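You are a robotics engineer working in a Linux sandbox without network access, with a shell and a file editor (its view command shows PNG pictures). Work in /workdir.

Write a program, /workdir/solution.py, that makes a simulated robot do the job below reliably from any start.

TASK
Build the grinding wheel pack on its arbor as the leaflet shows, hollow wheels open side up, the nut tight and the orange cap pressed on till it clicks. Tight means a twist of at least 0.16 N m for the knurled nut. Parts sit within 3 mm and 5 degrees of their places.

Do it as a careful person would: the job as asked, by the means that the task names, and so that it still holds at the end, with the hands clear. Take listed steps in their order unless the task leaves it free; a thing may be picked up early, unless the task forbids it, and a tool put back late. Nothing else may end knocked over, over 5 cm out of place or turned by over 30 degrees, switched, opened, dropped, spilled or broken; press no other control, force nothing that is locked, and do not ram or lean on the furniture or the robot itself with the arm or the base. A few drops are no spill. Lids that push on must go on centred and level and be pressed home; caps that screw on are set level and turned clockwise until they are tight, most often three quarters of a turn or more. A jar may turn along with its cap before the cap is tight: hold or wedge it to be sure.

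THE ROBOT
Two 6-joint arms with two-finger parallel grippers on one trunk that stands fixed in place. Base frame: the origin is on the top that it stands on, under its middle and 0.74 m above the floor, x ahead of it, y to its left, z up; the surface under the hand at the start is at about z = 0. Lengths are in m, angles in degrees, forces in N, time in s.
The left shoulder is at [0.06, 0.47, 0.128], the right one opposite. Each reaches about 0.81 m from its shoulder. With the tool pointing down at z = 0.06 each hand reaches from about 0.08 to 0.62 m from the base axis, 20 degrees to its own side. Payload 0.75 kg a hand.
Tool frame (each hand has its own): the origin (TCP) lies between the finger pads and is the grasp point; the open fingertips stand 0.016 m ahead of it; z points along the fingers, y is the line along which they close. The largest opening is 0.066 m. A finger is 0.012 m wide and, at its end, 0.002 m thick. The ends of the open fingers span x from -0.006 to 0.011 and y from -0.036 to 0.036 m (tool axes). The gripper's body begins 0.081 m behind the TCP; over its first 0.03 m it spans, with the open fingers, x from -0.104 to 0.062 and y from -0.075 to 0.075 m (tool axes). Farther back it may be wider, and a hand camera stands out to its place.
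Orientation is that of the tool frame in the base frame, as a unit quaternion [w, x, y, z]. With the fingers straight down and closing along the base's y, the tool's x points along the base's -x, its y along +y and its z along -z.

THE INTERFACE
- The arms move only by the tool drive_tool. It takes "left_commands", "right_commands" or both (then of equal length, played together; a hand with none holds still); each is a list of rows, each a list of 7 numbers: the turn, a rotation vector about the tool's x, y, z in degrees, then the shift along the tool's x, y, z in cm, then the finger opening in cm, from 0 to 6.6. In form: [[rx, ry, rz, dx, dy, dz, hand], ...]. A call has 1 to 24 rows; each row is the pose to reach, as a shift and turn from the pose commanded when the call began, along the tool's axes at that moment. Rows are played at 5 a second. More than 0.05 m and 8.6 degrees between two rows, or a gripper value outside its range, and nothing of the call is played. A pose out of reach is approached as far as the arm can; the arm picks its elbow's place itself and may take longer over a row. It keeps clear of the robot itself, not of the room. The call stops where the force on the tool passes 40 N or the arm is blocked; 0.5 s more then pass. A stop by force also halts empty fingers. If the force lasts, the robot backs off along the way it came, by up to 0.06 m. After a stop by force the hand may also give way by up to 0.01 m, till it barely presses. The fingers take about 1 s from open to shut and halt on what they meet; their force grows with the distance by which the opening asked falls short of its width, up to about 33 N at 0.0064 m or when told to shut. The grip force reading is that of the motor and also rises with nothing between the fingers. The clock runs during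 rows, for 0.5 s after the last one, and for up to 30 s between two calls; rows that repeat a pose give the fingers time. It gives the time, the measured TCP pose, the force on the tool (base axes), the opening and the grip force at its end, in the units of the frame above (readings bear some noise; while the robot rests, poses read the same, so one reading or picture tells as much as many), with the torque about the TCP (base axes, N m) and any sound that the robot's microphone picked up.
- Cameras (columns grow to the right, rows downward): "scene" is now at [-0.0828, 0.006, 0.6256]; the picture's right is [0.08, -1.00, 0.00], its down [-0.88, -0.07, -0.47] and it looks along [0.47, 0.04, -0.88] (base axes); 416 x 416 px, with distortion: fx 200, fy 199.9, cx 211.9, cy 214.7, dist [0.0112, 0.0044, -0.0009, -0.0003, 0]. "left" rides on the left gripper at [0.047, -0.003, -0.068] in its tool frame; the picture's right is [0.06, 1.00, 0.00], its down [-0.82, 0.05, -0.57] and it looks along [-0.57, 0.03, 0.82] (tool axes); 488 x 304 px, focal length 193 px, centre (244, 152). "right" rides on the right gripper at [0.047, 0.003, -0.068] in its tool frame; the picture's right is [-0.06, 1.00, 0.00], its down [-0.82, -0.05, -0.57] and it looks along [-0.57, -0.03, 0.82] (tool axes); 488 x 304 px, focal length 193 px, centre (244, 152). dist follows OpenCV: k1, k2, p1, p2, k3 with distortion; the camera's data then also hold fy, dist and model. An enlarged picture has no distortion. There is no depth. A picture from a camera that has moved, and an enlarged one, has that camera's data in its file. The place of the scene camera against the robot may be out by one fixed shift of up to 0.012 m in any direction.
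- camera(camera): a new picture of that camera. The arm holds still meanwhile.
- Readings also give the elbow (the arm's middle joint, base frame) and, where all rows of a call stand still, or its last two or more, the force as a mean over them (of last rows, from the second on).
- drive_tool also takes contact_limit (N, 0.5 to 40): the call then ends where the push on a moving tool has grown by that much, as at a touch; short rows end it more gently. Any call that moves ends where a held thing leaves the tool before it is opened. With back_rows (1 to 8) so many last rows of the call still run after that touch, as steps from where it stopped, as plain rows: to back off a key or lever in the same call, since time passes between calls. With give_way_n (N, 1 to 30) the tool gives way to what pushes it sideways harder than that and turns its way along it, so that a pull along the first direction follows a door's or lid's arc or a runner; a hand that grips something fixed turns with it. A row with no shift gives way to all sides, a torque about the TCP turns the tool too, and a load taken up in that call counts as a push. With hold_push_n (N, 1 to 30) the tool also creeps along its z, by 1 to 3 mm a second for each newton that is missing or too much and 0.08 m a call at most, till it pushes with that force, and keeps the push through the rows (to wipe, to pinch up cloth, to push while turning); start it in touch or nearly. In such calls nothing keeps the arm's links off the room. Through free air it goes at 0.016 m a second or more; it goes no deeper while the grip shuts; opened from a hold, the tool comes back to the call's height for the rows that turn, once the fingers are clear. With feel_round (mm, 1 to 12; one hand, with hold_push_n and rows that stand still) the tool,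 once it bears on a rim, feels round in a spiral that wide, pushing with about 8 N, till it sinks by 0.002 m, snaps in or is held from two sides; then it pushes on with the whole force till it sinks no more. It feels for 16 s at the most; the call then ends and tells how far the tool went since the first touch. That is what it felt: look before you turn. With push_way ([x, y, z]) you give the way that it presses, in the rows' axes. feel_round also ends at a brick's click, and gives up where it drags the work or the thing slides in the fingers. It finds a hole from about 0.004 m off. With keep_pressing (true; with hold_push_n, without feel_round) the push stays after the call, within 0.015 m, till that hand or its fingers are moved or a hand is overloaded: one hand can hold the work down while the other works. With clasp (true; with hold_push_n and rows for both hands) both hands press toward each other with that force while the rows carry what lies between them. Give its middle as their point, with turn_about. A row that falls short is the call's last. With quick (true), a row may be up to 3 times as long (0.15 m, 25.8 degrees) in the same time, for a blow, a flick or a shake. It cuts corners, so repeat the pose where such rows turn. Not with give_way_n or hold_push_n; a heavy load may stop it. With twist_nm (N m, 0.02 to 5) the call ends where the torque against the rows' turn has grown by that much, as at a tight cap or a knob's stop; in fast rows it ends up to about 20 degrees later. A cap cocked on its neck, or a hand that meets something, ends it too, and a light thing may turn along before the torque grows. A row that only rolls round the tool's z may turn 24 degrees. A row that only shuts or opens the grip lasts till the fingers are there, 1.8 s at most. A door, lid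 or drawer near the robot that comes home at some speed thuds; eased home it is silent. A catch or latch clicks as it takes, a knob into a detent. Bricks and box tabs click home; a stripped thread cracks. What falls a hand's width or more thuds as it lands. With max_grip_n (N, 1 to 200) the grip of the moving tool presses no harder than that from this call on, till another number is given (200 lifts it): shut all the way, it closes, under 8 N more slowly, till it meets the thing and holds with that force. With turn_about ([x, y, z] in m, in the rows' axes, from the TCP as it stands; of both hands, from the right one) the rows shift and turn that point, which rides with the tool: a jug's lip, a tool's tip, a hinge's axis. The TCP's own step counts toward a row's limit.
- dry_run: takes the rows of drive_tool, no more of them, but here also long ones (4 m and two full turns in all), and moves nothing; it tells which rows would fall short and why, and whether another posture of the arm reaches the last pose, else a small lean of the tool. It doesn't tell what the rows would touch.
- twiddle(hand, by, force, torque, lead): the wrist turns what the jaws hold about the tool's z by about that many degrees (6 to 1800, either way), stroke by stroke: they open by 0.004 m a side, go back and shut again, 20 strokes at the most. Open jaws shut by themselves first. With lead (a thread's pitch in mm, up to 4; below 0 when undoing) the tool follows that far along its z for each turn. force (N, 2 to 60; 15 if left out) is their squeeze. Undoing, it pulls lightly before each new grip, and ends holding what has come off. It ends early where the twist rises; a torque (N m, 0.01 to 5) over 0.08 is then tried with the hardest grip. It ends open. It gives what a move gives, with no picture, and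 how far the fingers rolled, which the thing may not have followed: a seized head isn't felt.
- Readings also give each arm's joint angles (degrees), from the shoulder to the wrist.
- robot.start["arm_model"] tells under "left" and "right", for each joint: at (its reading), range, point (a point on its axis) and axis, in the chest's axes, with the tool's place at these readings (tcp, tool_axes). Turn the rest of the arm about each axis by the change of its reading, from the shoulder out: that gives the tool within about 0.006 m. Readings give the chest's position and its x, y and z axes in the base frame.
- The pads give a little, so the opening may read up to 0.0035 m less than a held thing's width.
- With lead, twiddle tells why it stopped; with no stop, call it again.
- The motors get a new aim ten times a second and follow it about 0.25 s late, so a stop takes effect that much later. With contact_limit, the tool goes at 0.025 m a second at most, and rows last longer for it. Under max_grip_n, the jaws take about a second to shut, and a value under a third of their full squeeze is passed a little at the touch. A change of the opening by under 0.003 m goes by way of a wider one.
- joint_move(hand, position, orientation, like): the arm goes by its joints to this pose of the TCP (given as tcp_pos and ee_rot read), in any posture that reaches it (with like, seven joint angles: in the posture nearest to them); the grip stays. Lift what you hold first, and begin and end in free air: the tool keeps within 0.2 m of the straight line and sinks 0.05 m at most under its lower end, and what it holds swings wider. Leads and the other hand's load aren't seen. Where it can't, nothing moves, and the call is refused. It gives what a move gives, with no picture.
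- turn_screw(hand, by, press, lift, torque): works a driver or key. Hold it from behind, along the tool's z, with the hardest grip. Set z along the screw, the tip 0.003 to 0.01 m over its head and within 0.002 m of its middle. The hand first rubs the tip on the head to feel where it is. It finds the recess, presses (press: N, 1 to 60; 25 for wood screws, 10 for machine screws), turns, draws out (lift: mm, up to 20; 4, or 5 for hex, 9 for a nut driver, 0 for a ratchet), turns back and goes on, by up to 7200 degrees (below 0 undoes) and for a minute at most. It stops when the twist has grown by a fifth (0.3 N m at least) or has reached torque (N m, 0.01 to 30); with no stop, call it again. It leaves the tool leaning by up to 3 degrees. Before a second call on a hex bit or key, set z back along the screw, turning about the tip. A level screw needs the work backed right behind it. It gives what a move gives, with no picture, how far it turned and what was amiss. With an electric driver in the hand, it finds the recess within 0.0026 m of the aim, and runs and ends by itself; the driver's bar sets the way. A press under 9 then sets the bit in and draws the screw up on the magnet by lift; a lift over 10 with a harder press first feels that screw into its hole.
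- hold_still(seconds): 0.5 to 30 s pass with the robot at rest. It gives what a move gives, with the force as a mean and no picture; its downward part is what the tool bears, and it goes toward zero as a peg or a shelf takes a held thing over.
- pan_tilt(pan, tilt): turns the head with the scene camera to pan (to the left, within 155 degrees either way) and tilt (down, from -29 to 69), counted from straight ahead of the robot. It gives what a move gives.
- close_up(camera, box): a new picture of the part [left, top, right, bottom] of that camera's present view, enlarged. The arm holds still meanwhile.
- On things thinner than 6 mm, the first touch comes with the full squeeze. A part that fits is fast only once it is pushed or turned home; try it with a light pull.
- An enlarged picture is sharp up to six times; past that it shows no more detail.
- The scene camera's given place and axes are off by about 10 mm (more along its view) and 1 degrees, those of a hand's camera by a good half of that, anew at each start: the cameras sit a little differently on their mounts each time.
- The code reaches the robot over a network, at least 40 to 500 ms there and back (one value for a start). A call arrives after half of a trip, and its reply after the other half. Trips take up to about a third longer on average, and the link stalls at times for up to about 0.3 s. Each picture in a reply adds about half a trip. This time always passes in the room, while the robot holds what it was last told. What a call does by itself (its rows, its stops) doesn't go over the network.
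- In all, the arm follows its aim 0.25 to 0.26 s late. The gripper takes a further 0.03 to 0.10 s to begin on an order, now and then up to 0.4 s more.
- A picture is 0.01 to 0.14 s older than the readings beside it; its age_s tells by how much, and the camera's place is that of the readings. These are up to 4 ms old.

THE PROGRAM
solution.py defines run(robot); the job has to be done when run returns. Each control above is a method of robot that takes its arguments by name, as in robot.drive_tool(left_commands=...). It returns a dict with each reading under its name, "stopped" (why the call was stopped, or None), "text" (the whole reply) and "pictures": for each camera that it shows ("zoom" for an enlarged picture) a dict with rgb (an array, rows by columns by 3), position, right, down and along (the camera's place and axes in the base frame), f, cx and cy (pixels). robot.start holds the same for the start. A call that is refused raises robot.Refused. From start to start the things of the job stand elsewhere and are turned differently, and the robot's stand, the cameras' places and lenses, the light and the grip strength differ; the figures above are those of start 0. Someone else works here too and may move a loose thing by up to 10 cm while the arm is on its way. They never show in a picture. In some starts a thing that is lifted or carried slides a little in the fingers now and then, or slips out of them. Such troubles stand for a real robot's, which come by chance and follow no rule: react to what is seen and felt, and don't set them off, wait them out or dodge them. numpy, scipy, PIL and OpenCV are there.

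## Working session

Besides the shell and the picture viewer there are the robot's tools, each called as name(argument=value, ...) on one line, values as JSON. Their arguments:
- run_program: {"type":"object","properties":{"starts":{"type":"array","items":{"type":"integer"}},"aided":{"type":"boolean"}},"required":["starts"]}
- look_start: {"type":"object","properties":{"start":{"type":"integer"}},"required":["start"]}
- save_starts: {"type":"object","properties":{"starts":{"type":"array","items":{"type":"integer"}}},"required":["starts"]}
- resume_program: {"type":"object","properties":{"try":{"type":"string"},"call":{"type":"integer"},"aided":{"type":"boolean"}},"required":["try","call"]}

Start 0 reads:
time_s: 0.0
left_tcp_pos: [0.2719, 0.0996, 0.3226]
left_ee_rot: [-0.005, 0.001, 1.0, 0.009]
left_ft_force: [0.6, -0.6, 0.7]
left_ft_torque: [0.01, 0.02, 0.01]
left_opening: 0.0661
left_finger_force: 0.1
left_joint angles: [60.2, 21.1, 0.0, 42.0, 0.1, 118.1, 60.0]
left_elbow: [0.1412, 0.3278, 0.3862]
right_tcp_pos: [0.2582, -0.1301, 0.323]
right_ee_rot: [-0.006, -0.004, 1.0, -0.009]
right_ft_force: [0.5, 0.0, -0.2]
right_ft_torque: [0.0, -0.03, -0.01]
right_opening: 0.0661
right_finger_force: 0.1
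right_joint angles: [59.7, 11.9, 0.0, 56.0, 0.2, 113.4, 59.3]
right_elbow: [0.1213, -0.3659, 0.409]
chest position: [-0.0, 0.0, 0.1279]
chest axes: [[1.0, 0.0004, 0.0], [-0.0004, 1.0, 0.0], [0.0, 0.0, 1.0]]
head pan, tilt: [4.4, 61.8]
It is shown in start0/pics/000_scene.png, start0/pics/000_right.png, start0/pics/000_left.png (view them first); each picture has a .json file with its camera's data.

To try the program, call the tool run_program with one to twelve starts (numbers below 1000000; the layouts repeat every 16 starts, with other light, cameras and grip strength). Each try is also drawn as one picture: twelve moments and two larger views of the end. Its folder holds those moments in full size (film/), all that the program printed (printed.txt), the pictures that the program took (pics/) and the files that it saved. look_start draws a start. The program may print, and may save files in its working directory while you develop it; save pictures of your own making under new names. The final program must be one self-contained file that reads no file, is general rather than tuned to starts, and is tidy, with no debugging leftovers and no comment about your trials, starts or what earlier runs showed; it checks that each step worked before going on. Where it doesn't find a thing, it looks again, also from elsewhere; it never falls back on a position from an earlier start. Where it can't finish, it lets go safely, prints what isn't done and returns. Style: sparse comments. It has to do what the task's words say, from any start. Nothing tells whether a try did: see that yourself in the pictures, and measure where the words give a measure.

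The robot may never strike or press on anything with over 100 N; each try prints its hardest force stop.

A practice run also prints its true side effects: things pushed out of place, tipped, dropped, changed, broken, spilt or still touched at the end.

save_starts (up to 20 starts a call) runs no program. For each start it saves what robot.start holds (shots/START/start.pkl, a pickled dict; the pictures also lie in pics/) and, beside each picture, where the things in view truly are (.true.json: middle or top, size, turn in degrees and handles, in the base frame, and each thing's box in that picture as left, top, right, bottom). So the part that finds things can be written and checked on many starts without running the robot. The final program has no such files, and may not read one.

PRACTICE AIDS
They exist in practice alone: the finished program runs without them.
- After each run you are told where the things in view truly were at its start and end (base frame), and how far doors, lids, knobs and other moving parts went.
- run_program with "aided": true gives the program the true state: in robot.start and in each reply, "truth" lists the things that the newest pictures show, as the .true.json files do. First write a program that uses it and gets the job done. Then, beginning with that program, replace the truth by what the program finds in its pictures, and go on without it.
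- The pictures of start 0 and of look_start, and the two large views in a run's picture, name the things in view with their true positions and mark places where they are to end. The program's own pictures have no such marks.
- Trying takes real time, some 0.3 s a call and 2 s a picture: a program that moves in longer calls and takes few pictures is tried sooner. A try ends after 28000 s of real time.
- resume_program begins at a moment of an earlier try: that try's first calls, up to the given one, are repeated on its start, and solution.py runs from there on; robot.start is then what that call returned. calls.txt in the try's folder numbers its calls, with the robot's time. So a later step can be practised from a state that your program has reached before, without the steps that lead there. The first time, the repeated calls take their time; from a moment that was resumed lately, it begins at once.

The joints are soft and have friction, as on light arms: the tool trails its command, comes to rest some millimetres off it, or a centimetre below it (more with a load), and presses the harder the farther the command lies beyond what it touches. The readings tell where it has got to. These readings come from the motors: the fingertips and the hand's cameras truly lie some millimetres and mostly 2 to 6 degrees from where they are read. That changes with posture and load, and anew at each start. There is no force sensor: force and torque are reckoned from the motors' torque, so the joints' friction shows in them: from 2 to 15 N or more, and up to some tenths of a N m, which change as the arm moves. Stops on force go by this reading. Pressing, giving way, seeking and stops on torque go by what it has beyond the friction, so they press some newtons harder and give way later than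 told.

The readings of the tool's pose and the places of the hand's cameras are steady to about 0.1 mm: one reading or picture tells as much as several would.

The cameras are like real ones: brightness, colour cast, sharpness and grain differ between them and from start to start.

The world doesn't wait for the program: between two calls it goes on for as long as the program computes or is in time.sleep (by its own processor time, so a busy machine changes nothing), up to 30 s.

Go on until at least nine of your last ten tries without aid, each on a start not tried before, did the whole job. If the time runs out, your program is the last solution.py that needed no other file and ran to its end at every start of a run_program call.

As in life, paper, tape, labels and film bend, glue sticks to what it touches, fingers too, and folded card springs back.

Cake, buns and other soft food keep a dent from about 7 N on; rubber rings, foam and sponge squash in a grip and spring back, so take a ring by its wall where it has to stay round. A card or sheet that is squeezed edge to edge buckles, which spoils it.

```bash
cd /workdir; ls -laR . | head -50; cat start0/pics/*.json; nproc; python3 -V; pip list 2>/dev/null
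```

```text
.:
total 16
drwxr-xr-x  4 agent agent 4096 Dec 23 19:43 .
drwxr-xr-x 22 root  root  4096 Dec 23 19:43 ..
drwxr-xr-x  2 agent agent 4096 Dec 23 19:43 pics
drwxr-xr-x  3 agent agent 4096 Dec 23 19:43 start0

./pics:
total 8
drwxr-xr-x 2 agent agent 4096 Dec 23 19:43 .
drwxr-xr-x 4 agent agent 4096 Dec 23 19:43 ..

./start0:
total 12
drwxr-xr-x 3 agent agent 4096 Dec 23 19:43 .
drwxr-xr-x 4 agent agent 4096 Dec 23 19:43 ..
drwxr-xr-x 2 agent agent 4096 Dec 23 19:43 pics

./start0/pics:
total 692
drwxr-xr-x 2 agent agent   4096 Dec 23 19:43 .
drwxr-xr-x 3 agent agent   4096 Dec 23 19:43 ..
-rw-r--r-- 1 agent agent    198 Jan  1  1970 000_left.json
-rw-r--r-- 1 agent agent 214163 Jan  1  1970 000_left.png
-rw-r--r-- 1 agent agent    199 Jan  1  1970 000_right.json
-rw-r--r-- 1 agent agent 221269 Jan  1  1970 000_right.png
-rw-r--r-- 1 agent agent    275 Jan  1  1970 000_scene.json
-rw-r--r-- 1 agent agent 243366 Jan  1  1970 000_scene.png
{"position": [0.2258, 0.0955, 0.3924], "right": [-0.0574, 0.9981, 0.0202], "down": [0.8222, 0.0358, 0.5681], "along": [0.5663, 0.0492, -0.8227], "f": 192.7, "cx": 244.0, "cy": 152.0, "age_s": 0.021}{"position": [0.212, -0.1274, 0.3914], "right": [0.0519, 0.9985, -0.0153], "down": [0.8232, -0.0342, 0.5667], "along": [0.5654, -0.042, -0.8238], "f": 192.7, "cx": 244.0, "cy": 152.0, "age_s": 0.046}{"position": [-0.0828, 0.006, 0.6256], "right": [0.078, -0.997, 0.0], "down": [-0.8783, -0.0687, -0.4732], "along": [0.4718, 0.0369, -0.8809], "f": 200.0, "cx": 211.9, "cy": 214.7, "fy": 199.9, "dist": [0.0112, 0.0044, -0.0009, -0.0003, 0], "model": "radial", "age_s": 0.033}2
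Python 3.13.15
```

View /workdir/start0/pics/000_scene.png

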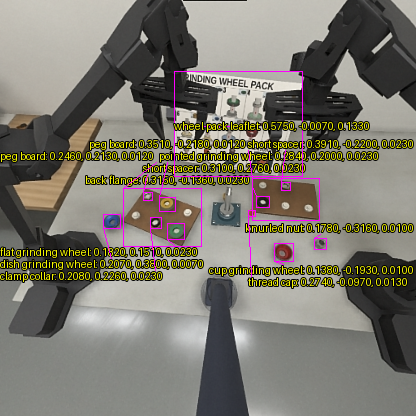

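View /workdir/start0/pics/000_right.png

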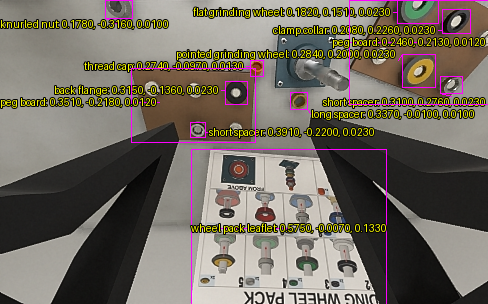

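View /workdir/start0/pics/000_left.png

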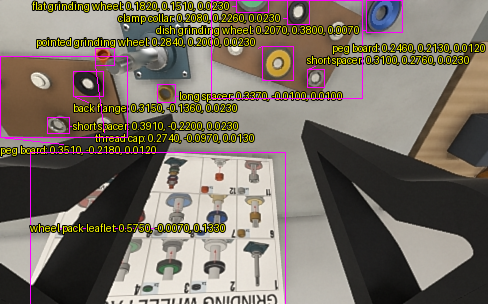

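save_starts(starts=[0,1,2,3,4,5,6,7,8,9,10,11,12,13,14,15])

```text
shots/0: start.pkl, pics/000_scene.true.json, pics/000_right.true.json, pics/000_left.true.json
shots/1: start.pkl, pics/000_scene.true.json, pics/000_right.true.json, pics/000_left.true.json
shots/2: start.pkl, pics/000_scene.true.json, pics/000_right.true.json, pics/000_left.true.json
shots/3: start.pkl, pics/000_scene.true.json, pics/000_right.true.json, pics/000_left.true.json
shots/4: start.pkl, pics/000_scene.true.json, pics/000_right.true.json, pics/000_left.true.json
shots/5: start.pkl, pics/000_scene.true.json, pics/000_right.true.json, pics/000_left.true.json
shots/6: start.pkl, pics/000_scene.true.json, pics/000_right.true.json, pics/000_left.true.json
shots/7: start.pkl, pics/000_scene.true.json, pics/000_right.true.json, pics/000_left.true.json
shots/8: start.pkl, pics/000_scene.true.json, pics/000_right.true.json, pics/000_left.true.json
shots/9: start.pkl, pics/000_scene.true.json, pics/000_right.true.json, pics/000_left.true.json
shots/10: start.pkl, pics/000_scene.true.json, pics/000_right.true.json, pics/000_left.true.json
shots/11: start.pkl, pics/000_scene.true.json, pics/000_right.true.json, pics/000_left.true.json
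shots/12: start.pkl, pics/000_scene.true.json, pics/000_right.true.json, pics/000_left.true.json
shots/13: start.pkl, pics/000_scene.true.json, pics/000_right.true.json, pics/000_left.true.json
shots/14: start.pkl, pics/000_scene.true.json, pics/000_right.true.json, pics/000_left.true.json
shots/15: start.pkl, pics/000_scene.true.json, pics/000_right.true.json, pics/000_left.true.json
```

look_start(start=1)

```text
time_s: 0.0
left_tcp_pos: [0.2999, 0.4693, 0.3239]
left_ee_rot: [-0.009, 0.0, 1.0, 0.001]
left_ft_force: [-0.3, 0.7, 0.0]
left_ft_torque: [-0.03, 0.0, 0.01]
left_opening: 0.0659
left_finger_force: 0.1
left_joint angles: [0.3, -19.1, 0.0, 91.1, -0.1, 109.0, 0.3]
left_elbow: [0.0182, 0.4702, 0.4311]
right_tcp_pos: [0.2977, -0.1917, 0.3234]
right_ee_rot: [-0.007, -0.003, 1.0, -0.007]
right_ft_force: [-0.8, -0.2, 0.0]
right_ft_torque: [-0.01, 0.0, 0.03]
right_opening: 0.0659
right_finger_force: 0.0
right_joint angles: [49.5, 5.4, 0.0, 64.7, 0.1, 111.0, 49.2]
right_elbow: [0.1171, -0.4036, 0.4213]
chest position: [-0.0001, -0.0001, 0.1279]
chest axes: [[1.0, 0.0004, 0.0], [-0.0004, 1.0, 0.0], [0.0, 0.0, 1.0]]
head pan, tilt: [8.5, 66.1]
pictures: runs/002_start1/pics/000_scene.png, runs/002_start1/pics/000_right.png, runs/002_start1/pics/000_left.png
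```

```bash
cd /workdir; ls shots/0 shots/0/pics; cat shots/0/pics/000_scene.true.json; python3 -c "
import pickle
s=pickle.load(open('shots/0/start.pkl','rb'))
for k,v in s.items():
    if k=='pictures':
        for c,p in v.items(): print(c,{a:(b if a!='rgb' else b.shape) for a,b in p.items()})
    else: print(k,repr(v))
"
```

```text
shots/0:
pics
start.pkl

shots/0/pics:
000_left.json
000_left.png
000_left.true.json
000_right.json
000_right.png
000_right.true.json
000_scene.json
000_scene.png
000_scene.true.json
{"time_s": 0.0, "things": [{"name": "back flange", "centre": [0.315, -0.136, 0.023], "size": [0.042, 0.042, 0.009], "yaw": -93.0, "tilt": 0, "foot_top_z": [0.018, 0.027], "box": [256, 196, 269, 207]}, {"name": "flat grinding wheel", "centre": [0.182, 0.151, 0.023], "size": [0.054, 0.054, 0.01], "yaw": -109.0, "tilt": 0, "foot_top_z": [0.018, 0.028], "box": [167, 223, 184, 239]}, {"name": "short spacer", "centre": [0.31, 0.276, 0.023], "size": [0.03, 0.03, 0.01], "yaw": -109.0, "tilt": 0, "foot_top_z": [0.018, 0.028], "box": [143, 192, 152, 200]}, {"name": "pointed grinding wheel", "centre": [0.284, 0.2, 0.023], "size": [0.056, 0.056, 0.01], "yaw": -109.0, "tilt": 0, "foot_top_z": [0.018, 0.028], "box": [159, 197, 175, 211]}, {"name": "long spacer", "centre": [0.337, -0.01, 0.01], "size": [0.03, 0.03, 0.019], "yaw": -91.0, "tilt": 0, "foot_top_z": [0.0, 0.019]}, {"name": "dish grinding wheel", "centre": [0.207, 0.38, 0.007], "size": [0.056, 0.056, 0.014], "yaw": 31.0, "tilt": 0, "foot_top_z": [0.0, 0.014], "box": [103, 214, 120, 228]}, {"name": "short spacer", "centre": [0.391, -0.22, 0.023], "size": [0.03, 0.03, 0.01], "yaw": -93.0, "tilt": 0, "foot_top_z": [0.018, 0.028], "box": [281, 182, 290, 190]}, {"name": "cup grinding wheel", "centre": [0.138, -0.193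, 0.01], "size": [0.056, 0.056, 0.02], "yaw": 29.0, "tilt": 0, "foot_top_z": [0.0, 0.02], "box": [274, 243, 293, 261]}, {"name": "clamp collar", "centre": [0.208, 0.226, 0.023], "size": [0.033, 0.033, 0.009], "yaw": -109.0, "tilt": 0, "foot_top_z": [0.018, 0.027], "box": [150, 217, 161, 228]}, {"name": "knurled nut", "centre": [0.178, -0.316, 0.01], "size": [0.03, 0.03, 0.02], "yaw": 24.0, "tilt": 0, "foot_top_z": [0.0, 0.02], "box": [314, 238, 326, 249]}, {"name": "thread cap", "centre": [0.274, -0.097, 0.013], "size": [0.022, 0.022, 0.016], "yaw": -17.0, "tilt": 139, "foot_top_z": [-0.001, 0.027], "box": [248, 210, 255, 216]}, {"name": "peg board", "centre": [0.246, 0.213, 0.012], "size": [0.23, 0.15, 0.023], "yaw": -109.0, "tilt": 0, "foot_top_z": [0.0, 0.023], "box": [123, 188, 201, 246]}, {"name": "peg board", "centre": [0.351, -0.218, 0.012], "size": [0.23, 0.15, 0.023], "yaw": -93.0, "tilt": 0, "foot_top_z": [0.0, 0.023], "box": [252, 178, 319, 220]}, {"name": "wheel pack leaflet", "centre": [0.575, -0.007, 0.133], "size": [0.42, 0.193, 0.265], "yaw": -97.0, "tilt": 0, "foot_top_z": [0.0, 0.265], "box": [174, 71, 302, 176]}]}stopped None
text 'time_s: 0.0\nleft_tcp_pos: [0.2719, 0.0996, 0.3226]\nleft_ee_rot: [-0.005, 0.001, 1.0, 0.009]\nleft_ft_force: [0.6, -0.6, 0.7]\nleft_ft_torque: [0.01, 0.02, 0.01]\nleft_opening: 0.0661\nleft_finger_force: 0.1\nleft_joint angles: [60.2, 21.1, 0.0, 42.0, 0.1, 118.1, 60.0]\nleft_elbow: [0.1412, 0.3278, 0.3862]\nright_tcp_pos: [0.2582, -0.1301, 0.323]\nright_ee_rot: [-0.006, -0.004, 1.0, -0.009]\nright_ft_force: [0.5, 0.0, -0.2]\nright_ft_torque: [0.0, -0.03, -0.01]\nright_opening: 0.0661\nright_finger_force: 0.1\nright_joint angles: [59.7, 11.9, 0.0, 56.0, 0.2, 113.4, 59.3]\nright_elbow: [0.1213, -0.3659, 0.409]\nchest position: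 [-0.0, 0.0, 0.1279]\nchest axes: [[1.0, 0.0004, 0.0], [-0.0004, 1.0, 0.0], [0.0, 0.0, 1.0]]\nhead pan, tilt: [4.4, 61.8]'
time_s 0.0
left_tcp_pos [0.2719, 0.0996, 0.3226]
left_ee_rot [-0.005, 0.001, 1.0, 0.009]
left_ft_force [0.6, -0.6, 0.7]
left_ft_torque [0.01, 0.02, 0.01]
left_opening 0.0661
left_finger_force 0.1
left_joint angles [60.2, 21.1, 0.0, 42.0, 0.1, 118.1, 60.0]
left_elbow [0.1412, 0.3278, 0.3862]
right_tcp_pos [0.2582, -0.1301, 0.323]
right_ee_rot [-0.006, -0.004, 1.0, -0.009]
right_ft_force [0.5, 0.0, -0.2]
right_ft_torque [0.0, -0.03, -0.01]
right_opening 0.0661
right_finger_force 0.1
right_joint angles [59.7, 11.9, 0.0, 56.0, 0.2, 113.4, 59.3]
right_elbow [0.1213, -0.3659, 0.409]
chest position [-0.0, 0.0, 0.1279]
chest axes [[1.0, 0.0004, 0.0], [-0.0004, 1.0, 0.0], [0.0, 0.0, 1.0]]
head pan, tilt [4.4, 61.8]
scene {'position': array([-0.0828,  0.006 ,  0.6256]), 'right': array([ 0.078, -0.997,  0.   ]), 'down': array([-0.8783, -0.0687, -0.4732]), 'along': array([ 0.4718,  0.0369, -0.8809]), 'f': 200.0, 'cx': 211.9, 'cy': 214.7, 'fy': 199.9, 'dist': array([ 0.0112,  0.0044, -0.0009, -0.0003,  0.    ]), 'model': 'radial', 'age_s': 0.033, 'rgb': (416, 416, 3)}
right {'position': array([ 0.212 , -0.1274,  0.3914]), 'right': array([ 0.0519,  0.9985, -0.0153]), 'down': array([ 0.8232, -0.0342,  0.5667]), 'along': array([ 0.5654, -0.042 , -0.8238]), 'f': 192.7, 'cx': 244.0, 'cy': 152.0, 'age_s': 0.046, 'rgb': (304, 488, 3)}
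left {'position': array([0.2258, 0.0955, 0.3924]), 'right': array([-0.0574,  0.9981,  0.0202]), 'down': array([0.8222, 0.0358, 0.5681]), 'along': array([ 0.5663,  0.0492, -0.8227]), 'f': 192.7, 'cx': 244.0, 'cy': 152.0, 'age_s': 0.021, 'rgb': (304, 488, 3)}
arm_model {'left': {'at': [60.19, 21.11, 0.0, 41.96, 0.1, 118.14, 60.03], 'range': [[-175.0, 175.0], [-104.0, 70.0], [0.0, 0.0], [2.0, 178.0], [-175.0, 175.0], [-105.0, 126.0], [-175.0, 175.0]], 'point': [[0.06, 0.47, -0.048], [0.06, 0.47, 0.0], [0.06, 0.47, 0.0], [0.1413, 0.328, 0.2585], [0.2299, 0.1733, 0.3491], [0.2743, 0.096, 0.3944], [0.273, 0.0978, 0.2896]], 'axis': [[0.0, 0.0, -1.0], [0.8677, 0.4971, 0.0], [0.0, 0.0, 0.0], [0.8677, 0.4971, 0.0], [-0.4431, 0.7736, -0.453], [0.8681, 0.4964, -0.0016], [0.0118, -0.0174, 0.9998]], 'slides': [False, False, False, False, False, False, False], 'tcp': [0.272, 0.0995, 0.1947], 'tool_axes': [[-0.9999, 0.0029, 0.011], [0.0031, 0.9998, 0.0174], [-0.011, 0.0174, -0.9998]]}, 'right': {'at': [59.68, 11.85, 0.0, 55.97, 0.17, 113.38, 59.3], 'range': [[-175.0, 175.0], [-104.0, 70.0], [0.0, 0.0], [2.0, 178.0], [-175.0, 175.0], [-105.0, 126.0], [-175.0, 175.0]], 'point': [[0.06, -0.47, -0.048], [0.06, -0.47, 0.0], [0.06, -0.47, 0.0], [0.1205, -0.3665, 0.2814], [0.214, -0.2066, 0.3569], [0.2607, -0.1267, 0.3947], [0.2594, -0.1284, 0.2899]], 'axis': [[0.0, 0.0, 1.0], [-0.8633, 0.5048, 0.0], [0.0, 0.0, 0.0], [-0.8633, 0.5048, 0.0], [0.4674, 0.7994, 0.3775], [-0.8638, 0.5038, 0.0028], [-0.013, -0.0167, -0.9998]], 'slides': [False, False, False, False, False, False, False], 'tcp': [0.2582, -0.13, 0.195], 'tool_axes': [[-0.9999, -0.007, 0.0123], [-0.0072, 0.9998, -0.0166], [-0.0122, -0.0167, -0.9998]]}}
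```

View /workdir/runs/002_start1/pics/000_scene.png

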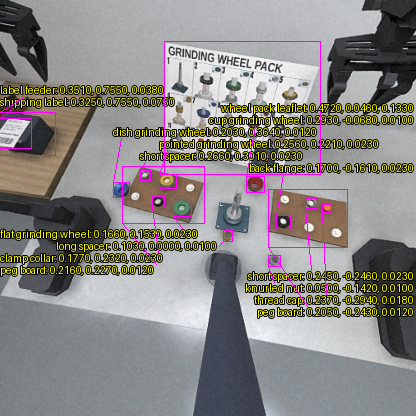

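```bash
cd /workdir; mkdir -p tmp; cat > tmp/mont.py <<'E'
import pickle, numpy as np, cv2, json
from PIL import Image
for g in range(4):
    ims=[]
    for s in range(4*g,4*g+4):
        st=pickle.load(open(f'shots/{s}/start.pkl','rb'))
        im=cv2.resize(st['pictures']['scene']['rgb'],None,fx=2,fy=2,interpolation=cv2.INTER_CUBIC)
        cv2.putText(im,str(s),(10,40),0,1.2,(255,0,0),2)
        ims.append(im)
    Image.fromarray(np.vstack([np.hstack(ims[:2]),np.hstack(ims[2:])])).save(f'tmp/m{g}.png')
for s in range(16):
    th={}
    print('START',s)
    st=pickle.load(open(f'shots/{s}/start.pkl','rb'))
    print(st['left_tcp_pos'],st['right_tcp_pos'],st['head pan, tilt'])
    for c in ['scene','left','right']:
        for t in json.load(open(f'shots/{s}/pics/000_{c}.true.json'))['things']:
            th[(t['name'],tuple(t.get('centre',t.get('top',[]))))]=t
    for k,t in sorted(th.items()): print('  ',t['name'],t.get('centre'),t.get('size'),t.get('yaw'),t.get('tilt'),t.get('foot_top_z'), {a:b for a,b in t.items() if a not in('name','centre','size','yaw','tilt','foot_top_z','box')} or '')
E
python3 tmp/mont.py
```

```text
START 0
[0.2719, 0.0996, 0.3226] [0.2582, -0.1301, 0.323] [4.4, 61.8]
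   back flange [0.315, -0.136, 0.023] [0.042, 0.042, 0.009] -93.0 0 [0.018, 0.027] 
   clamp collar [0.208, 0.226, 0.023] [0.033, 0.033, 0.009] -109.0 0 [0.018, 0.027] 
   cup grinding wheel [0.138, -0.193, 0.01] [0.056, 0.056, 0.02] 29.0 0 [0.0, 0.02] 
   dish grinding wheel [0.207, 0.38, 0.007] [0.056, 0.056, 0.014] 31.0 0 [0.0, 0.014] 
   flat grinding wheel [0.182, 0.151, 0.023] [0.054, 0.054, 0.01] -109.0 0 [0.018, 0.028] 
   knurled nut [0.178, -0.316, 0.01] [0.03, 0.03, 0.02] 24.0 0 [0.0, 0.02] 
   long spacer [0.337, -0.01, 0.01] [0.03, 0.03, 0.019] -91.0 0 [0.0, 0.019] 
   peg board [0.246, 0.213, 0.012] [0.23, 0.15, 0.023] -109.0 0 [0.0, 0.023] 
   peg board [0.351, -0.218, 0.012] [0.23, 0.15, 0.023] -93.0 0 [0.0, 0.023] 
   pointed grinding wheel [0.284, 0.2, 0.023] [0.056, 0.056, 0.01] -109.0 0 [0.018, 0.028] 
   short spacer [0.31, 0.276, 0.023] [0.03, 0.03, 0.01] -109.0 0 [0.018, 0.028] 
   short spacer [0.391, -0.22, 0.023] [0.03, 0.03, 0.01] -93.0 0 [0.018, 0.028] 
   thread cap [0.274, -0.097, 0.013] [0.022, 0.022, 0.016] -17.0 139 [-0.001, 0.027] 
   wheel pack leaflet [0.575, -0.007, 0.133] [0.42, 0.193, 0.265] -97.0 0 [0.0, 0.265] 
START 1
[0.2999, 0.4693, 0.3239] [0.2977, -0.1917, 0.3234] [8.5, 66.1]
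   back flange [0.17, -0.161, 0.023] [0.042, 0.042, 0.009] -93.0 0 [0.018, 0.027] 
   clamp collar [0.177, 0.232, 0.023] [0.033, 0.033, 0.009] -98.0 0 [0.018, 0.027] 
   cup grinding wheel [0.293, -0.068, 0.01] [0.056, 0.056, 0.02] -162.0 0 [0.0, 0.02] 
   dish grinding wheel [0.203, 0.364, 0.012] [0.056, 0.056, 0.014] 51.0 14 [-0.004, 0.028] 
   flat grinding wheel [0.166, 0.153, 0.023] [0.054, 0.054, 0.01] -98.0 0 [0.018, 0.028] 
   knurled nut [0.05, -0.142, 0.01] [0.03, 0.03, 0.02] 34.0 0 [0.0, 0.02] 
   label feeder [0.351, 0.755, 0.038] [0.12, 0.118, 0.075] -90.0 0 [0.0, 0.075] 
   long spacer [0.103, 0.0, 0.01] [0.03, 0.03, 0.019] -140.0 0 [0.0, 0.019] 
   peg board [0.205, -0.243, 0.012] [0.23, 0.15, 0.023] -93.0 0 [0.0, 0.023] 
   peg board [0.216, 0.227, 0.012] [0.23, 0.15, 0.023] -98.0 0 [0.0, 0.023] 
   pointed grinding wheel [0.256, 0.221, 0.023] [0.056, 0.056, 0.01] -98.0 0 [0.018, 0.028] 
   shipping label [0.325, 0.755, 0.075] [0.076, 0.114, 0.0] -90.0 0 [0.075, 0.076] 
   short spacer [0.245, -0.246, 0.023] [0.03, 0.03, 0.01] -93.0 0 [0.018, 0.028] 
   short spacer [0.266, 0.301, 0.023] [0.03, 0.03, 0.01] -98.0 0 [0.018, 0.028] 
   thread cap [0.237, -0.294, 0.018] [0.022, 0.022, 0.016] -137.0 0 [0.01, 0.026] 
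   wheel pack leaflet [0.472, 0.046, 0.133] [0.42, 0.193, 0.265] -96.0 0 [0.0, 0.265] 
START 2
[0.2903, 0.203, 0.3233] [0.2785, -0.0747, 0.3224] [1.1, 66.0]
   back flange [0.071, -0.119, 0.023] [0.042, 0.042, 0.009] -105.0 0 [0.018, 0.027] 
   clamp collar [0.133, 0.216, 0.023] [0.033, 0.033, 0.009] -111.0 0 [0.018, 0.027] 
   cup grinding wheel [0.26, -0.236, 0.01] [0.056, 0.056, 0.02] -51.0 0 [0.0, 0.02] 
   dish grinding wheel [-0.006, 0.257, 0.007] [0.056, 0.056, 0.014] 54.0 0 [0.0, 0.014] 
   flat grinding wheel [0.104, 0.141, 0.023] [0.054, 0.054, 0.01] -111.0 0 [0.018, 0.028] 
   knurled nut [0.174, -0.158, 0.02] [0.03, 0.03, 0.02] 111.0 0 [0.01, 0.03] 
   long spacer [0.176, 0.312, 0.023] [0.03, 0.03, 0.019] -57.0 19 [0.008, 0.039] 
   peg board [0.09, -0.207, 0.012] [0.23, 0.15, 0.023] -105.0 0 [0.0, 0.023] 
   peg board [0.171, 0.201, 0.012] [0.23, 0.15, 0.023] -111.0 0 [0.0, 0.023] 
   pointed grinding wheel [0.208, 0.187, 0.023] [0.056, 0.056, 0.01] -111.0 0 [0.018, 0.028] 
   short spacer [0.128, -0.217, 0.023] [0.03, 0.03, 0.01] -105.0 0 [0.018, 0.028] 
   short spacer [0.237, 0.261, 0.023] [0.03, 0.03, 0.01] -111.0 0 [0.018, 0.028] 
   thread cap [0.062, -0.28, 0.018] [0.022, 0.022, 0.016] 15.0 0 [0.01, 0.026] 
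   wheel pack leaflet [0.442, 0.013, 0.133] [0.42, 0.193, 0.265] -85.0 0 [0.0, 0.265] 
START 3
[0.257, 0.1345, 0.3231] [0.2538, -0.1376, 0.3234] [-3.7, 68.8]
   back flange [0.101, -0.147, 0.023] [0.042, 0.042, 0.009] -90.0 0 [0.018, 0.027] 
   clamp collar [0.087, 0.185, 0.023] [0.033, 0.033, 0.009] -90.0 0 [0.018, 0.027] 
   cup grinding wheel [-0.003, -0.205, 0.01] [0.056, 0.056, 0.02] -8.0 0 [0.0, 0.02] 
   dish grinding wheel [-0.012, 0.198, 0.007] [0.056, 0.056, 0.014] 107.0 0 [0.0, 0.014] 
   flat grinding wheel [0.087, 0.105, 0.023] [0.054, 0.054, 0.01] -90.0 0 [0.018, 0.028] 
   knurled nut [0.258, -0.129, 0.01] [0.03, 0.03, 0.02] -9.0 0 [0.0, 0.02] 
   long spacer [0.234, 0.262, 0.01] [0.03, 0.03, 0.019] -76.0 0 [0.0, 0.019] 
   peg board [0.127, 0.185, 0.012] [0.23, 0.15, 0.023] -90.0 0 [0.0, 0.023] 
   peg board [0.141, -0.228, 0.012] [0.23, 0.15, 0.023] -90.0 0 [0.0, 0.023] 
   pointed grinding wheel [0.167, 0.185, 0.023] [0.056, 0.056, 0.01] -90.0 0 [0.018, 0.028] 
   short spacer [0.167, 0.265, 0.023] [0.03, 0.03, 0.01] -90.0 0 [0.018, 0.028] 
   short spacer [0.181, -0.228, 0.023] [0.03, 0.03, 0.01] -90.0 0 [0.018, 0.028] 
   thread cap [0.161, -0.336, 0.018] [0.022, 0.022, 0.016] -21.0 0 [0.01, 0.026] 
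   wheel pack leaflet [0.425, -0.127, 0.133] [0.42, 0.193, 0.265] -95.0 0 [0.0, 0.265] 
START 4
[0.273, 0.0958, 0.3228] [0.2676, -0.1084, 0.3226] [2.4, 61.5]
   back flange [0.242, -0.157, 0.023] [0.042, 0.042, 0.009] -90.0 0 [0.018, 0.027] 
   clamp collar [0.062, 0.193, 0.023] [0.033, 0.033, 0.009] -80.0 0 [0.018, 0.027] 
   cup grinding wheel [0.093, -0.16, 0.01] [0.056, 0.056, 0.02] 166.0 0 [0.0, 0.02] 
   dish grinding wheel [0.254, 0.343, 0.007] [0.056, 0.056, 0.014] 63.0 0 [0.0, 0.014] 
   flat grinding wheel [0.075, 0.114, 0.023] [0.054, 0.054, 0.01] -80.0 0 [0.018, 0.028] 
   knurled nut [0.108, -0.24, 0.01] [0.03, 0.03, 0.02] -173.0 0 [0.0, 0.02] 
   long spacer [0.349, 0.193, 0.01] [0.03, 0.03, 0.019] -56.0 0 [0.0, 0.019] 
   peg board [0.101, 0.2, 0.012] [0.23, 0.15, 0.023] -80.0 0 [0.0, 0.023] 
   peg board [0.283, -0.237, 0.012] [0.23, 0.15, 0.023] -90.0 0 [0.0, 0.023] 
   pointed grinding wheel [0.141, 0.206, 0.023] [0.056, 0.056, 0.01] -80.0 0 [0.018, 0.028] 
   short spacer [0.127, 0.285, 0.023] [0.03, 0.03, 0.01] -80.0 0 [0.018, 0.028] 
   short spacer [0.323, -0.237, 0.023] [0.03, 0.03, 0.01] -90.0 0 [0.018, 0.028] 
   thread cap [0.282, -0.318, 0.018] [0.022, 0.022, 0.016] 168.0 0 [0.01, 0.026] 
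   wheel pack leaflet [0.527, 0.014, 0.133] [0.42, 0.193, 0.265] -84.0 0 [0.0, 0.265] 
START 5
[0.2931, 0.1998, 0.3236] [0.3003, -0.4696, 0.3242] [-6.4, 52.0]
   back flange [0.286, -0.139, 0.023] [0.042, 0.042, 0.009] -91.0 0 [0.018, 0.027] 
   clamp collar [0.229, 0.171, 0.023] [0.033, 0.033, 0.009] -87.0 0 [0.018, 0.027] 
   cup grinding wheel [0.188, -0.359, 0.01] [0.056, 0.056, 0.02] -168.0 0 [0.0, 0.02] 
   dish grinding wheel [0.143, 0.279, 0.007] [0.056, 0.056, 0.014] 86.0 0 [0.0, 0.014] 
   flat grinding wheel [0.233, 0.091, 0.023] [0.054, 0.054, 0.01] -87.0 0 [0.018, 0.028] 
   knurled nut [0.289, -0.052, 0.02] [0.03, 0.03, 0.02] -39.0 0 [0.01, 0.03] 
   long spacer [0.388, 0.273, 0.01] [0.03, 0.03, 0.019] -12.0 0 [0.0, 0.019] 
   peg board [0.269, 0.173, 0.012] [0.23, 0.15, 0.023] -87.0 0 [0.0, 0.023] 
   peg board [0.324, -0.22, 0.012] [0.23, 0.15, 0.023] -91.0 0 [0.0, 0.023] 
   pointed grinding wheel [0.309, 0.175, 0.023] [0.056, 0.056, 0.01] -87.0 0 [0.018, 0.028] 
   short spacer [0.305, 0.255, 0.023] [0.03, 0.03, 0.01] -87.0 0 [0.018, 0.028] 
   short spacer [0.364, -0.221, 0.023] [0.03, 0.03, 0.01] -91.0 0 [0.018, 0.028] 
   thread cap [0.396, -0.039, 0.008] [0.022, 0.022, 0.016] 177.0 0 [0.0, 0.016] 
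   work shorts [0.139, -0.752, 0.032] None None None None {'corners': [[0.029, -0.691, 0.029], [0.075, -0.86, 0.031], [0.24, -0.854, 0.005], [0.185, -0.634, 0.004]], 'top_z': 0.11, 'own_corners': [[0.095, -0.744, 0.001], [0.105, -0.857, 0.001], [0.214, -0.866, 0.006], [0.235, -0.745, 0.002]], 'lies_open': 0.19, 'neck': [0.172, -0.827, 0.001]}
START 6
[0.2854, 0.2099, 0.3241] [0.3, -0.4694, 0.3236] [4.1, 55.1]
   back flange [0.157, -0.093, 0.023] [0.042, 0.042, 0.009] -87.0 0 [0.018, 0.027] 
   clamp collar [0.199, 0.274, 0.023] [0.033, 0.033, 0.009] -93.0 0 [0.018, 0.027] 
   cup grinding wheel [0.367, 0.01, 0.01] [0.056, 0.056, 0.02] 89.0 0 [0.0, 0.02] 
   dish grinding wheel [0.411, 0.281, 0.007] [0.056, 0.056, 0.014] 148.0 0 [0.0, 0.014] 
   flat grinding wheel [0.194, 0.194, 0.023] [0.054, 0.054, 0.01] -93.0 0 [0.018, 0.028] 
   knurled nut [0.111, -0.2, 0.01] [0.03, 0.03, 0.02] 12.0 0 [0.0, 0.02] 
   long spacer [0.386, 0.165, 0.01] [0.03, 0.03, 0.019] -102.0 0 [0.0, 0.019] 
   peg board [0.2, -0.171, 0.012] [0.23, 0.15, 0.023] -87.0 0 [0.0, 0.023] 
   peg board [0.239, 0.272, 0.012] [0.23, 0.15, 0.023] -93.0 0 [0.0, 0.023] 
   pointed grinding wheel [0.279, 0.269, 0.023] [0.056, 0.056, 0.01] -93.0 0 [0.018, 0.028] 
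   short spacer [0.24, -0.169, 0.023] [0.03, 0.03, 0.01] -87.0 0 [0.018, 0.028] 
   short spacer [0.283, 0.349, 0.023] [0.03, 0.03, 0.01] -93.0 0 [0.018, 0.028] 
   thread cap [0.379, -0.065, 0.008] [0.022, 0.022, 0.016] -60.0 0 [0.0, 0.016] 
   wheel pack leaflet [0.567, 0.01, 0.133] [0.42, 0.193, 0.265] -93.0 0 [0.0, 0.265] 
   work shorts [0.139, -0.702, 0.032] None None None None {'corners': [[0.029, -0.641, 0.029], [0.075, -0.81, 0.031], [0.24, -0.804, 0.005], [0.185, -0.584, 0.004]], 'top_z': 0.11, 'own_corners': [[0.095, -0.694, 0.001], [0.105, -0.807, 0.001], [0.214, -0.816, 0.006], [0.235, -0.695, 0.002]], 'lies_open': 0.19, 'neck': [0.172, -0.777, 0.001]}
START 7
[0.2949, 0.1964, 0.3236] [0.2683, -0.1074, 0.3229] [-1.3, 55.8]
   back flange [0.185, -0.136, 0.023] [0.042, 0.042, 0.009] -97.0 0 [0.018, 0.027] 
   clamp collar [0.137, 0.185, 0.023] [0.033, 0.033, 0.009] -90.0 0 [0.018, 0.027] 
   cup grinding wheel [0.282, 0.005, 0.01] [0.056, 0.056, 0.02] 23.0 0 [0.0, 0.02] 
   dish grinding wheel [0.291, 0.139, 0.007] [0.056, 0.056, 0.014] 10.0 0 [0.0, 0.014] 
   flat grinding wheel [0.137, 0.105, 0.023] [0.054, 0.054, 0.01] -90.0 0 [0.018, 0.028] 
   knurled nut [0.07, -0.2, 0.01] [0.03, 0.03, 0.02] 12.0 0 [0.0, 0.02] 
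   long spacer [0.07, 0.333, 0.01] [0.03, 0.03, 0.019] 46.0 0 [0.0, 0.019] 
   peg board [0.177, 0.185, 0.012] [0.23, 0.15, 0.023] -90.0 0 [0.0, 0.023] 
   peg board [0.215, -0.22, 0.012] [0.23, 0.15, 0.023] -97.0 0 [0.0, 0.023] 
   pointed grinding wheel [0.217, 0.185, 0.023] [0.056, 0.056, 0.01] -90.0 0 [0.018, 0.028] 
   short spacer [0.217, 0.265, 0.023] [0.03, 0.03, 0.01] -90.0 0 [0.018, 0.028] 
   short spacer [0.255, -0.225, 0.023] [0.03, 0.03, 0.01] -97.0 0 [0.018, 0.028] 
   thread cap [0.04, -0.303, 0.008] [0.022, 0.022, 0.016] 136.0 0 [0.0, 0.016] 
   wheel pack leaflet [0.452, -0.019, 0.133] [0.42, 0.193, 0.265] -93.0 0 [0.0, 0.265] 
START 8
[0.3002, 0.4694, 0.3235] [0.307, -0.1744, 0.3232] [12.9, 66.7]
   back flange [0.039, -0.181, 0.023] [0.042, 0.042, 0.009] -74.0 0 [0.018, 0.027] 
   clamp collar [0.091, 0.213, 0.023] [0.033, 0.033, 0.009] -99.0 0 [0.018, 0.027] 
   cup grinding wheel [0.221, 0.024, 0.01] [0.056, 0.056, 0.02] 45.0 0 [0.0, 0.02] 
   dish grinding wheel [0.114, 0.325, 0.018] [0.056, 0.056, 0.014] -116.0 19 [0.0, 0.036] 
   flat grinding wheel [0.078, 0.134, 0.023] [0.054, 0.054, 0.01] -99.0 0 [0.018, 0.028] 
   knurled nut [0.0, 0.152, 0.01] [0.03, 0.03, 0.02] 83.0 0 [0.0, 0.02] 
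   label feeder [0.301, 0.755, 0.038] [0.12, 0.118, 0.075] -90.0 0 [0.0, 0.075] 
   long spacer [0.253, -0.133, 0.01] [0.03, 0.03, 0.019] -80.0 0 [0.0, 0.019] 
   peg board [0.1, -0.246, 0.012] [0.23, 0.15, 0.023] -74.0 0 [0.0, 0.023] 
   peg board [0.13, 0.207, 0.012] [0.23, 0.15, 0.023] -99.0 0 [0.0, 0.023] 
   pointed grinding wheel [0.17, 0.2, 0.023] [0.056, 0.056, 0.01] -99.0 0 [0.018, 0.028] 
   shipping label [0.275, 0.755, 0.075] [0.076, 0.114, 0.0] -90.0 0 [0.075, 0.076] 
   short spacer [0.139, -0.235, 0.023] [0.03, 0.03, 0.01] -74.0 0 [0.018, 0.028] 
   short spacer [0.182, 0.279, 0.023] [0.03, 0.03, 0.01] -99.0 0 [0.018, 0.028] 
   thread cap [0.092, -0.088, 0.008] [0.022, 0.022, 0.016] -6.0 180 [0.0, 0.016] 
   wheel pack leaflet [0.438, 0.053, 0.133] [0.42, 0.193, 0.265] -88.0 0 [0.0, 0.265] 
START 9
[0.2599, 0.1269, 0.3232] [0.2685, -0.1067, 0.3226] [2.4, 62.4]
   back flange [0.105, -0.096, 0.023] [0.042, 0.042, 0.009] -102.0 0 [0.018, 0.027] 
   clamp collar [0.201, 0.241, 0.023] [0.033, 0.033, 0.009] -90.0 0 [0.018, 0.027] 
   cup grinding wheel [0.347, 0.007, 0.01] [0.056, 0.056, 0.02] -157.0 0 [0.0, 0.02] 
   dish grinding wheel [0.112, 0.223, 0.007] [0.056, 0.056, 0.014] 5.0 0 [0.0, 0.014] 
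   flat grinding wheel [0.201, 0.161, 0.023] [0.054, 0.054, 0.01] -90.0 0 [0.018, 0.028] 
   knurled nut [0.344, 0.076, 0.01] [0.03, 0.03, 0.02] -163.0 0 [0.0, 0.02] 
   long spacer [0.164, -0.015, 0.015] [0.03, 0.03, 0.019] -175.0 23 [-0.002, 0.031] 
   peg board [0.128, -0.183, 0.012] [0.23, 0.15, 0.023] -102.0 0 [0.0, 0.023] 
   peg board [0.241, 0.241, 0.012] [0.23, 0.15, 0.023] -90.0 0 [0.0, 0.023] 
   pointed grinding wheel [0.281, 0.24, 0.023] [0.056, 0.056, 0.01] -90.0 0 [0.018, 0.028] 
   short spacer [0.167, -0.191, 0.023] [0.03, 0.03, 0.01] -102.0 0 [0.018, 0.028] 
   short spacer [0.282, 0.32, 0.023] [0.03, 0.03, 0.01] -90.0 0 [0.018, 0.028] 
   thread cap [0.055, -0.299, 0.008] [0.022, 0.022, 0.016] 58.0 0 [0.0, 0.016] 
   wheel pack leaflet [0.532, -0.033, 0.133] [0.42, 0.193, 0.265] -85.0 0 [0.0, 0.265] 
START 10
[0.2674, 0.111, 0.3228] [0.308, -0.1732, 0.3231] [-3.8, 67.9]
   back flange [0.135, -0.144, 0.023] [0.042, 0.042, 0.009] -77.0 0 [0.018, 0.027] 
   clamp collar [0.234, 0.184, 0.023] [0.033, 0.033, 0.009] -93.0 0 [0.018, 0.027] 
   cup grinding wheel [0.139, -0.316, 0.021] [0.056, 0.056, 0.02] -85.0 18 [0.001, 0.04] 
   dish grinding wheel [0.284, 0.345, 0.007] [0.056, 0.056, 0.014] -88.0 0 [0.0, 0.014] 
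   flat grinding wheel [0.23, 0.104, 0.023] [0.054, 0.054, 0.01] -93.0 0 [0.018, 0.028] 
   knurled nut [0.234, -0.339, 0.01] [0.03, 0.03, 0.02] 144.0 0 [0.0, 0.02] 
   long spacer [0.393, -0.033, 0.01] [0.03, 0.03, 0.019] 91.0 0 [0.0, 0.019] 
   peg board [0.192, -0.213, 0.012] [0.23, 0.15, 0.023] -77.0 0 [0.0, 0.023] 
   peg board [0.274, 0.182, 0.012] [0.23, 0.15, 0.023] -93.0 0 [0.0, 0.023] 
   pointed grinding wheel [0.314, 0.18, 0.023] [0.056, 0.056, 0.01] -93.0 0 [0.018, 0.028] 
   short spacer [0.231, -0.204, 0.023] [0.03, 0.03, 0.01] -77.0 0 [0.018, 0.028] 
   short spacer [0.318, 0.26, 0.023] [0.03, 0.03, 0.01] -93.0 0 [0.018, 0.028] 
   thread cap [0.372, -0.194, 0.008] [0.022, 0.022, 0.016] -179.0 0 [0.0, 0.016] 
   wheel pack leaflet [0.572, -0.076, 0.133] [0.42, 0.193, 0.265] -100.0 0 [0.0, 0.265] 
START 11
[0.3065, 0.1773, 0.323] [0.3002, -0.4693, 0.3239] [11.3, 60.2]
   back flange [0.171, -0.151, 0.023] [0.042, 0.042, 0.009] -97.0 0 [0.018, 0.027] 
   clamp collar [0.214, 0.182, 0.023] [0.033, 0.033, 0.009] -95.0 0 [0.018, 0.027] 
   cup grinding wheel [0.318, -0.164, 0.01] [0.056, 0.056, 0.02] 141.0 0 [0.0, 0.02] 
   dish grinding wheel [0.211, 0.349, 0.007] [0.056, 0.056, 0.014] 131.0 0 [0.0, 0.014] 
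   flat grinding wheel [0.207, 0.103, 0.023] [0.054, 0.054, 0.01] -95.0 0 [0.018, 0.028] 
   knurled nut [0.143, -0.008, 0.01] [0.03, 0.03, 0.02] -176.0 0 [0.0, 0.02] 
   long spacer [0.104, 0.185, 0.01] [0.03, 0.03, 0.019] -106.0 0 [0.0, 0.019] 
   peg board [0.2, -0.236, 0.012] [0.23, 0.15, 0.023] -97.0 0 [0.0, 0.023] 
   peg board [0.254, 0.179, 0.012] [0.23, 0.15, 0.023] -95.0 0 [0.0, 0.023] 
   pointed grinding wheel [0.293, 0.176, 0.023] [0.056, 0.056, 0.01] -95.0 0 [0.018, 0.028] 
   short spacer [0.24, -0.241, 0.023] [0.03, 0.03, 0.01] -97.0 0 [0.018, 0.028] 
   short spacer [0.3, 0.255, 0.023] [0.03, 0.03, 0.01] -95.0 0 [0.018, 0.028] 
   thread cap [0.327, 0.003, 0.008] [0.022, 0.022, 0.016] 122.0 0 [0.0, 0.016] 
   wheel pack leaflet [0.522, -0.066, 0.133] [0.42, 0.193, 0.265] -97.0 0 [0.0, 0.265] 
START 12
[0.2784, 0.0809, 0.3228] [0.2553, -0.1361, 0.3234] [0.1, 60.0]
   back flange [0.161, -0.179, 0.023] [0.042, 0.042, 0.009] -76.0 0 [0.018, 0.027] 
   clamp collar [0.287, 0.179, 0.023] [0.033, 0.033, 0.009] -100.0 0 [0.018, 0.027] 
   cup grinding wheel [0.295, -0.335, 0.02] [0.056, 0.056, 0.02] -12.0 0 [0.01, 0.03] 
   dish grinding wheel [0.28, 0.333, 0.007] [0.056, 0.056, 0.014] -20.0 0 [0.0, 0.014] 
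   flat grinding wheel [0.273, 0.1, 0.023] [0.054, 0.054, 0.01] -100.0 0 [0.018, 0.028] 
   knurled nut [0.375, -0.089, 0.01] [0.03, 0.03, 0.02] 76.0 0 [0.0, 0.02] 
   long spacer [0.196, -0.034, 0.01] [0.03, 0.03, 0.019] -126.0 0 [0.0, 0.019] 
   peg board [0.219, -0.247, 0.012] [0.23, 0.15, 0.023] -76.0 0 [0.0, 0.023] 
   peg board [0.327, 0.172, 0.012] [0.23, 0.15, 0.023] -100.0 0 [0.0, 0.023] 
   pointed grinding wheel [0.366, 0.165, 0.023] [0.056, 0.056, 0.01] -100.0 0 [0.018, 0.028] 
   short spacer [0.257, -0.237, 0.023] [0.03, 0.03, 0.01] -76.0 0 [0.018, 0.028] 
   short spacer [0.38, 0.244, 0.023] [0.03, 0.03, 0.01] -100.0 0 [0.018, 0.028] 
   thread cap [0.37, -0.148, 0.008] [0.022, 0.022, 0.016] -10.0 0 [0.0, 0.016] 
   wheel pack leaflet [0.577, -0.05, 0.133] [0.42, 0.193, 0.265] -101.0 0 [0.0, 0.265] 
START 13
[0.2741, 0.0936, 0.3231] [0.294, -0.1969, 0.3235] [-3.6, 68.8]
   back flange [0.204, -0.168, 0.023] [0.042, 0.042, 0.009] -76.0 0 [0.018, 0.027] 
   clamp collar [0.195, 0.163, 0.023] [0.033, 0.033, 0.009] -67.0 0 [0.018, 0.027] 
   cup grinding wheel [0.173, -0.313, 0.01] [0.056, 0.056, 0.02] 136.0 0 [0.0, 0.02] 
   dish grinding wheel [0.149, 0.277, 0.015] [0.056, 0.056, 0.014] 90.0 21 [-0.005, 0.034] 
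   flat grinding wheel [0.226, 0.089, 0.023] [0.054, 0.054, 0.01] -67.0 0 [0.018, 0.028] 
   knurled nut [0.297, -0.047, 0.02] [0.03, 0.03, 0.02] 107.0 0 [0.01, 0.03] 
   long spacer [0.322, -0.109, 0.015] [0.03, 0.03, 0.019] -128.0 23 [-0.002, 0.032] 
   peg board [0.232, 0.179, 0.012] [0.23, 0.15, 0.023] -67.0 0 [0.0, 0.023] 
   peg board [0.262, -0.236, 0.012] [0.23, 0.15, 0.023] -76.0 0 [0.0, 0.023] 
   pointed grinding wheel [0.269, 0.194, 0.023] [0.056, 0.056, 0.01] -67.0 0 [0.018, 0.028] 
   short spacer [0.238, 0.268, 0.023] [0.03, 0.03, 0.01] -67.0 0 [0.018, 0.028] 
   short spacer [0.301, -0.227, 0.023] [0.03, 0.03, 0.01] -76.0 0 [0.018, 0.028] 
   thread cap [0.4, -0.225, 0.008] [0.022, 0.022, 0.016] -39.0 0 [0.0, 0.016] 
   wheel pack leaflet [0.591, -0.09, 0.133] [0.42, 0.193, 0.265] -100.0 0 [0.0, 0.265] 
START 14
[0.3087, 0.2836, 0.3246] [0.3004, -0.4697, 0.324] [1.5, 68.8]
   back flange [0.151, -0.134, 0.023] [0.042, 0.042, 0.009] -107.0 0 [0.018, 0.027] 
   clamp collar [0.088, 0.178, 0.023] [0.033, 0.033, 0.009] -94.0 0 [0.018, 0.027] 
   cup grinding wheel [0.236, -0.055, 0.01] [0.056, 0.056, 0.02] -7.0 0 [0.0, 0.02] 
   dish grinding wheel [0.174, 0.031, 0.014] [0.056, 0.056, 0.014] 116.0 17 [-0.004, 0.032] 
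   flat grinding wheel [0.083, 0.098, 0.023] [0.054, 0.054, 0.01] -94.0 0 [0.018, 0.028] 
   knurled nut [0.106, -0.333, 0.016] [0.03, 0.03, 0.02] 88.0 33 [-0.002, 0.034] 
   long spacer [0.062, 0.338, 0.01] [0.03, 0.03, 0.019] 30.0 0 [0.0, 0.019] 
   peg board [0.128, 0.175, 0.012] [0.23, 0.15, 0.023] -94.0 0 [0.0, 0.023] 
   peg board [0.166, -0.223, 0.012] [0.23, 0.15, 0.023] -107.0 0 [0.0, 0.023] 
   pointed grinding wheel [0.168, 0.172, 0.023] [0.056, 0.056, 0.01] -94.0 0 [0.018, 0.028] 
   short spacer [0.174, 0.252, 0.023] [0.03, 0.03, 0.01] -94.0 0 [0.018, 0.028] 
   short spacer [0.204, -0.234, 0.023] [0.03, 0.03, 0.01] -107.0 0 [0.018, 0.028] 
   thread cap [0.025, -0.184, 0.008] [0.022, 0.022, 0.016] -104.0 0 [0.0, 0.016] 
   wheel pack leaflet [0.444, -0.047, 0.133] [0.42, 0.193, 0.265] -89.0 0 [0.0, 0.265] 
START 15
[0.2578, 0.1328, 0.3231] [0.2771, -0.0805, 0.3226] [-4.1, 64.6]
   back flange [0.171, -0.114, 0.023] [0.042, 0.042, 0.009] -104.0 0 [0.018, 0.027] 
   clamp collar [0.155, 0.204, 0.023] [0.033, 0.033, 0.009] -76.0 0 [0.018, 0.027] 
   cup grinding wheel [0.052, -0.315, 0.01] [0.056, 0.056, 0.02] -101.0 0 [0.0, 0.02] 
   dish grinding wheel [0.086, 0.25, 0.012] [0.056, 0.056, 0.014] 105.0 14 [-0.001, 0.026] 
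   flat grinding wheel [0.175, 0.126, 0.023] [0.054, 0.054, 0.01] -76.0 0 [0.018, 0.028] 
   knurled nut [0.258, -0.269, 0.017] [0.03, 0.03, 0.02] 68.0 34 [-0.001, 0.035] 
   long spacer [0.375, -0.098, 0.01] [0.03, 0.03, 0.019] 90.0 0 [0.0, 0.019] 
   peg board [0.19, -0.202, 0.012] [0.23, 0.15, 0.023] -104.0 0 [0.0, 0.023] 
   peg board [0.194, 0.214, 0.012] [0.23, 0.15, 0.023] -76.0 0 [0.0, 0.023] 
   pointed grinding wheel [0.233, 0.223, 0.023] [0.056, 0.056, 0.01] -76.0 0 [0.018, 0.028] 
   short spacer [0.213, 0.301, 0.023] [0.03, 0.03, 0.01] -76.0 0 [0.018, 0.028] 
   short spacer [0.229, -0.212, 0.023] [0.03, 0.03, 0.01] -104.0 0 [0.018, 0.028] 
   thread cap [0.349, -0.037, 0.008] [0.022, 0.022, 0.016] 121.0 180 [0.0, 0.016] 
   wheel pack leaflet [0.515, 0.111, 0.133] [0.42, 0.193, 0.265] -89.0 0 [0.0, 0.265] 
```

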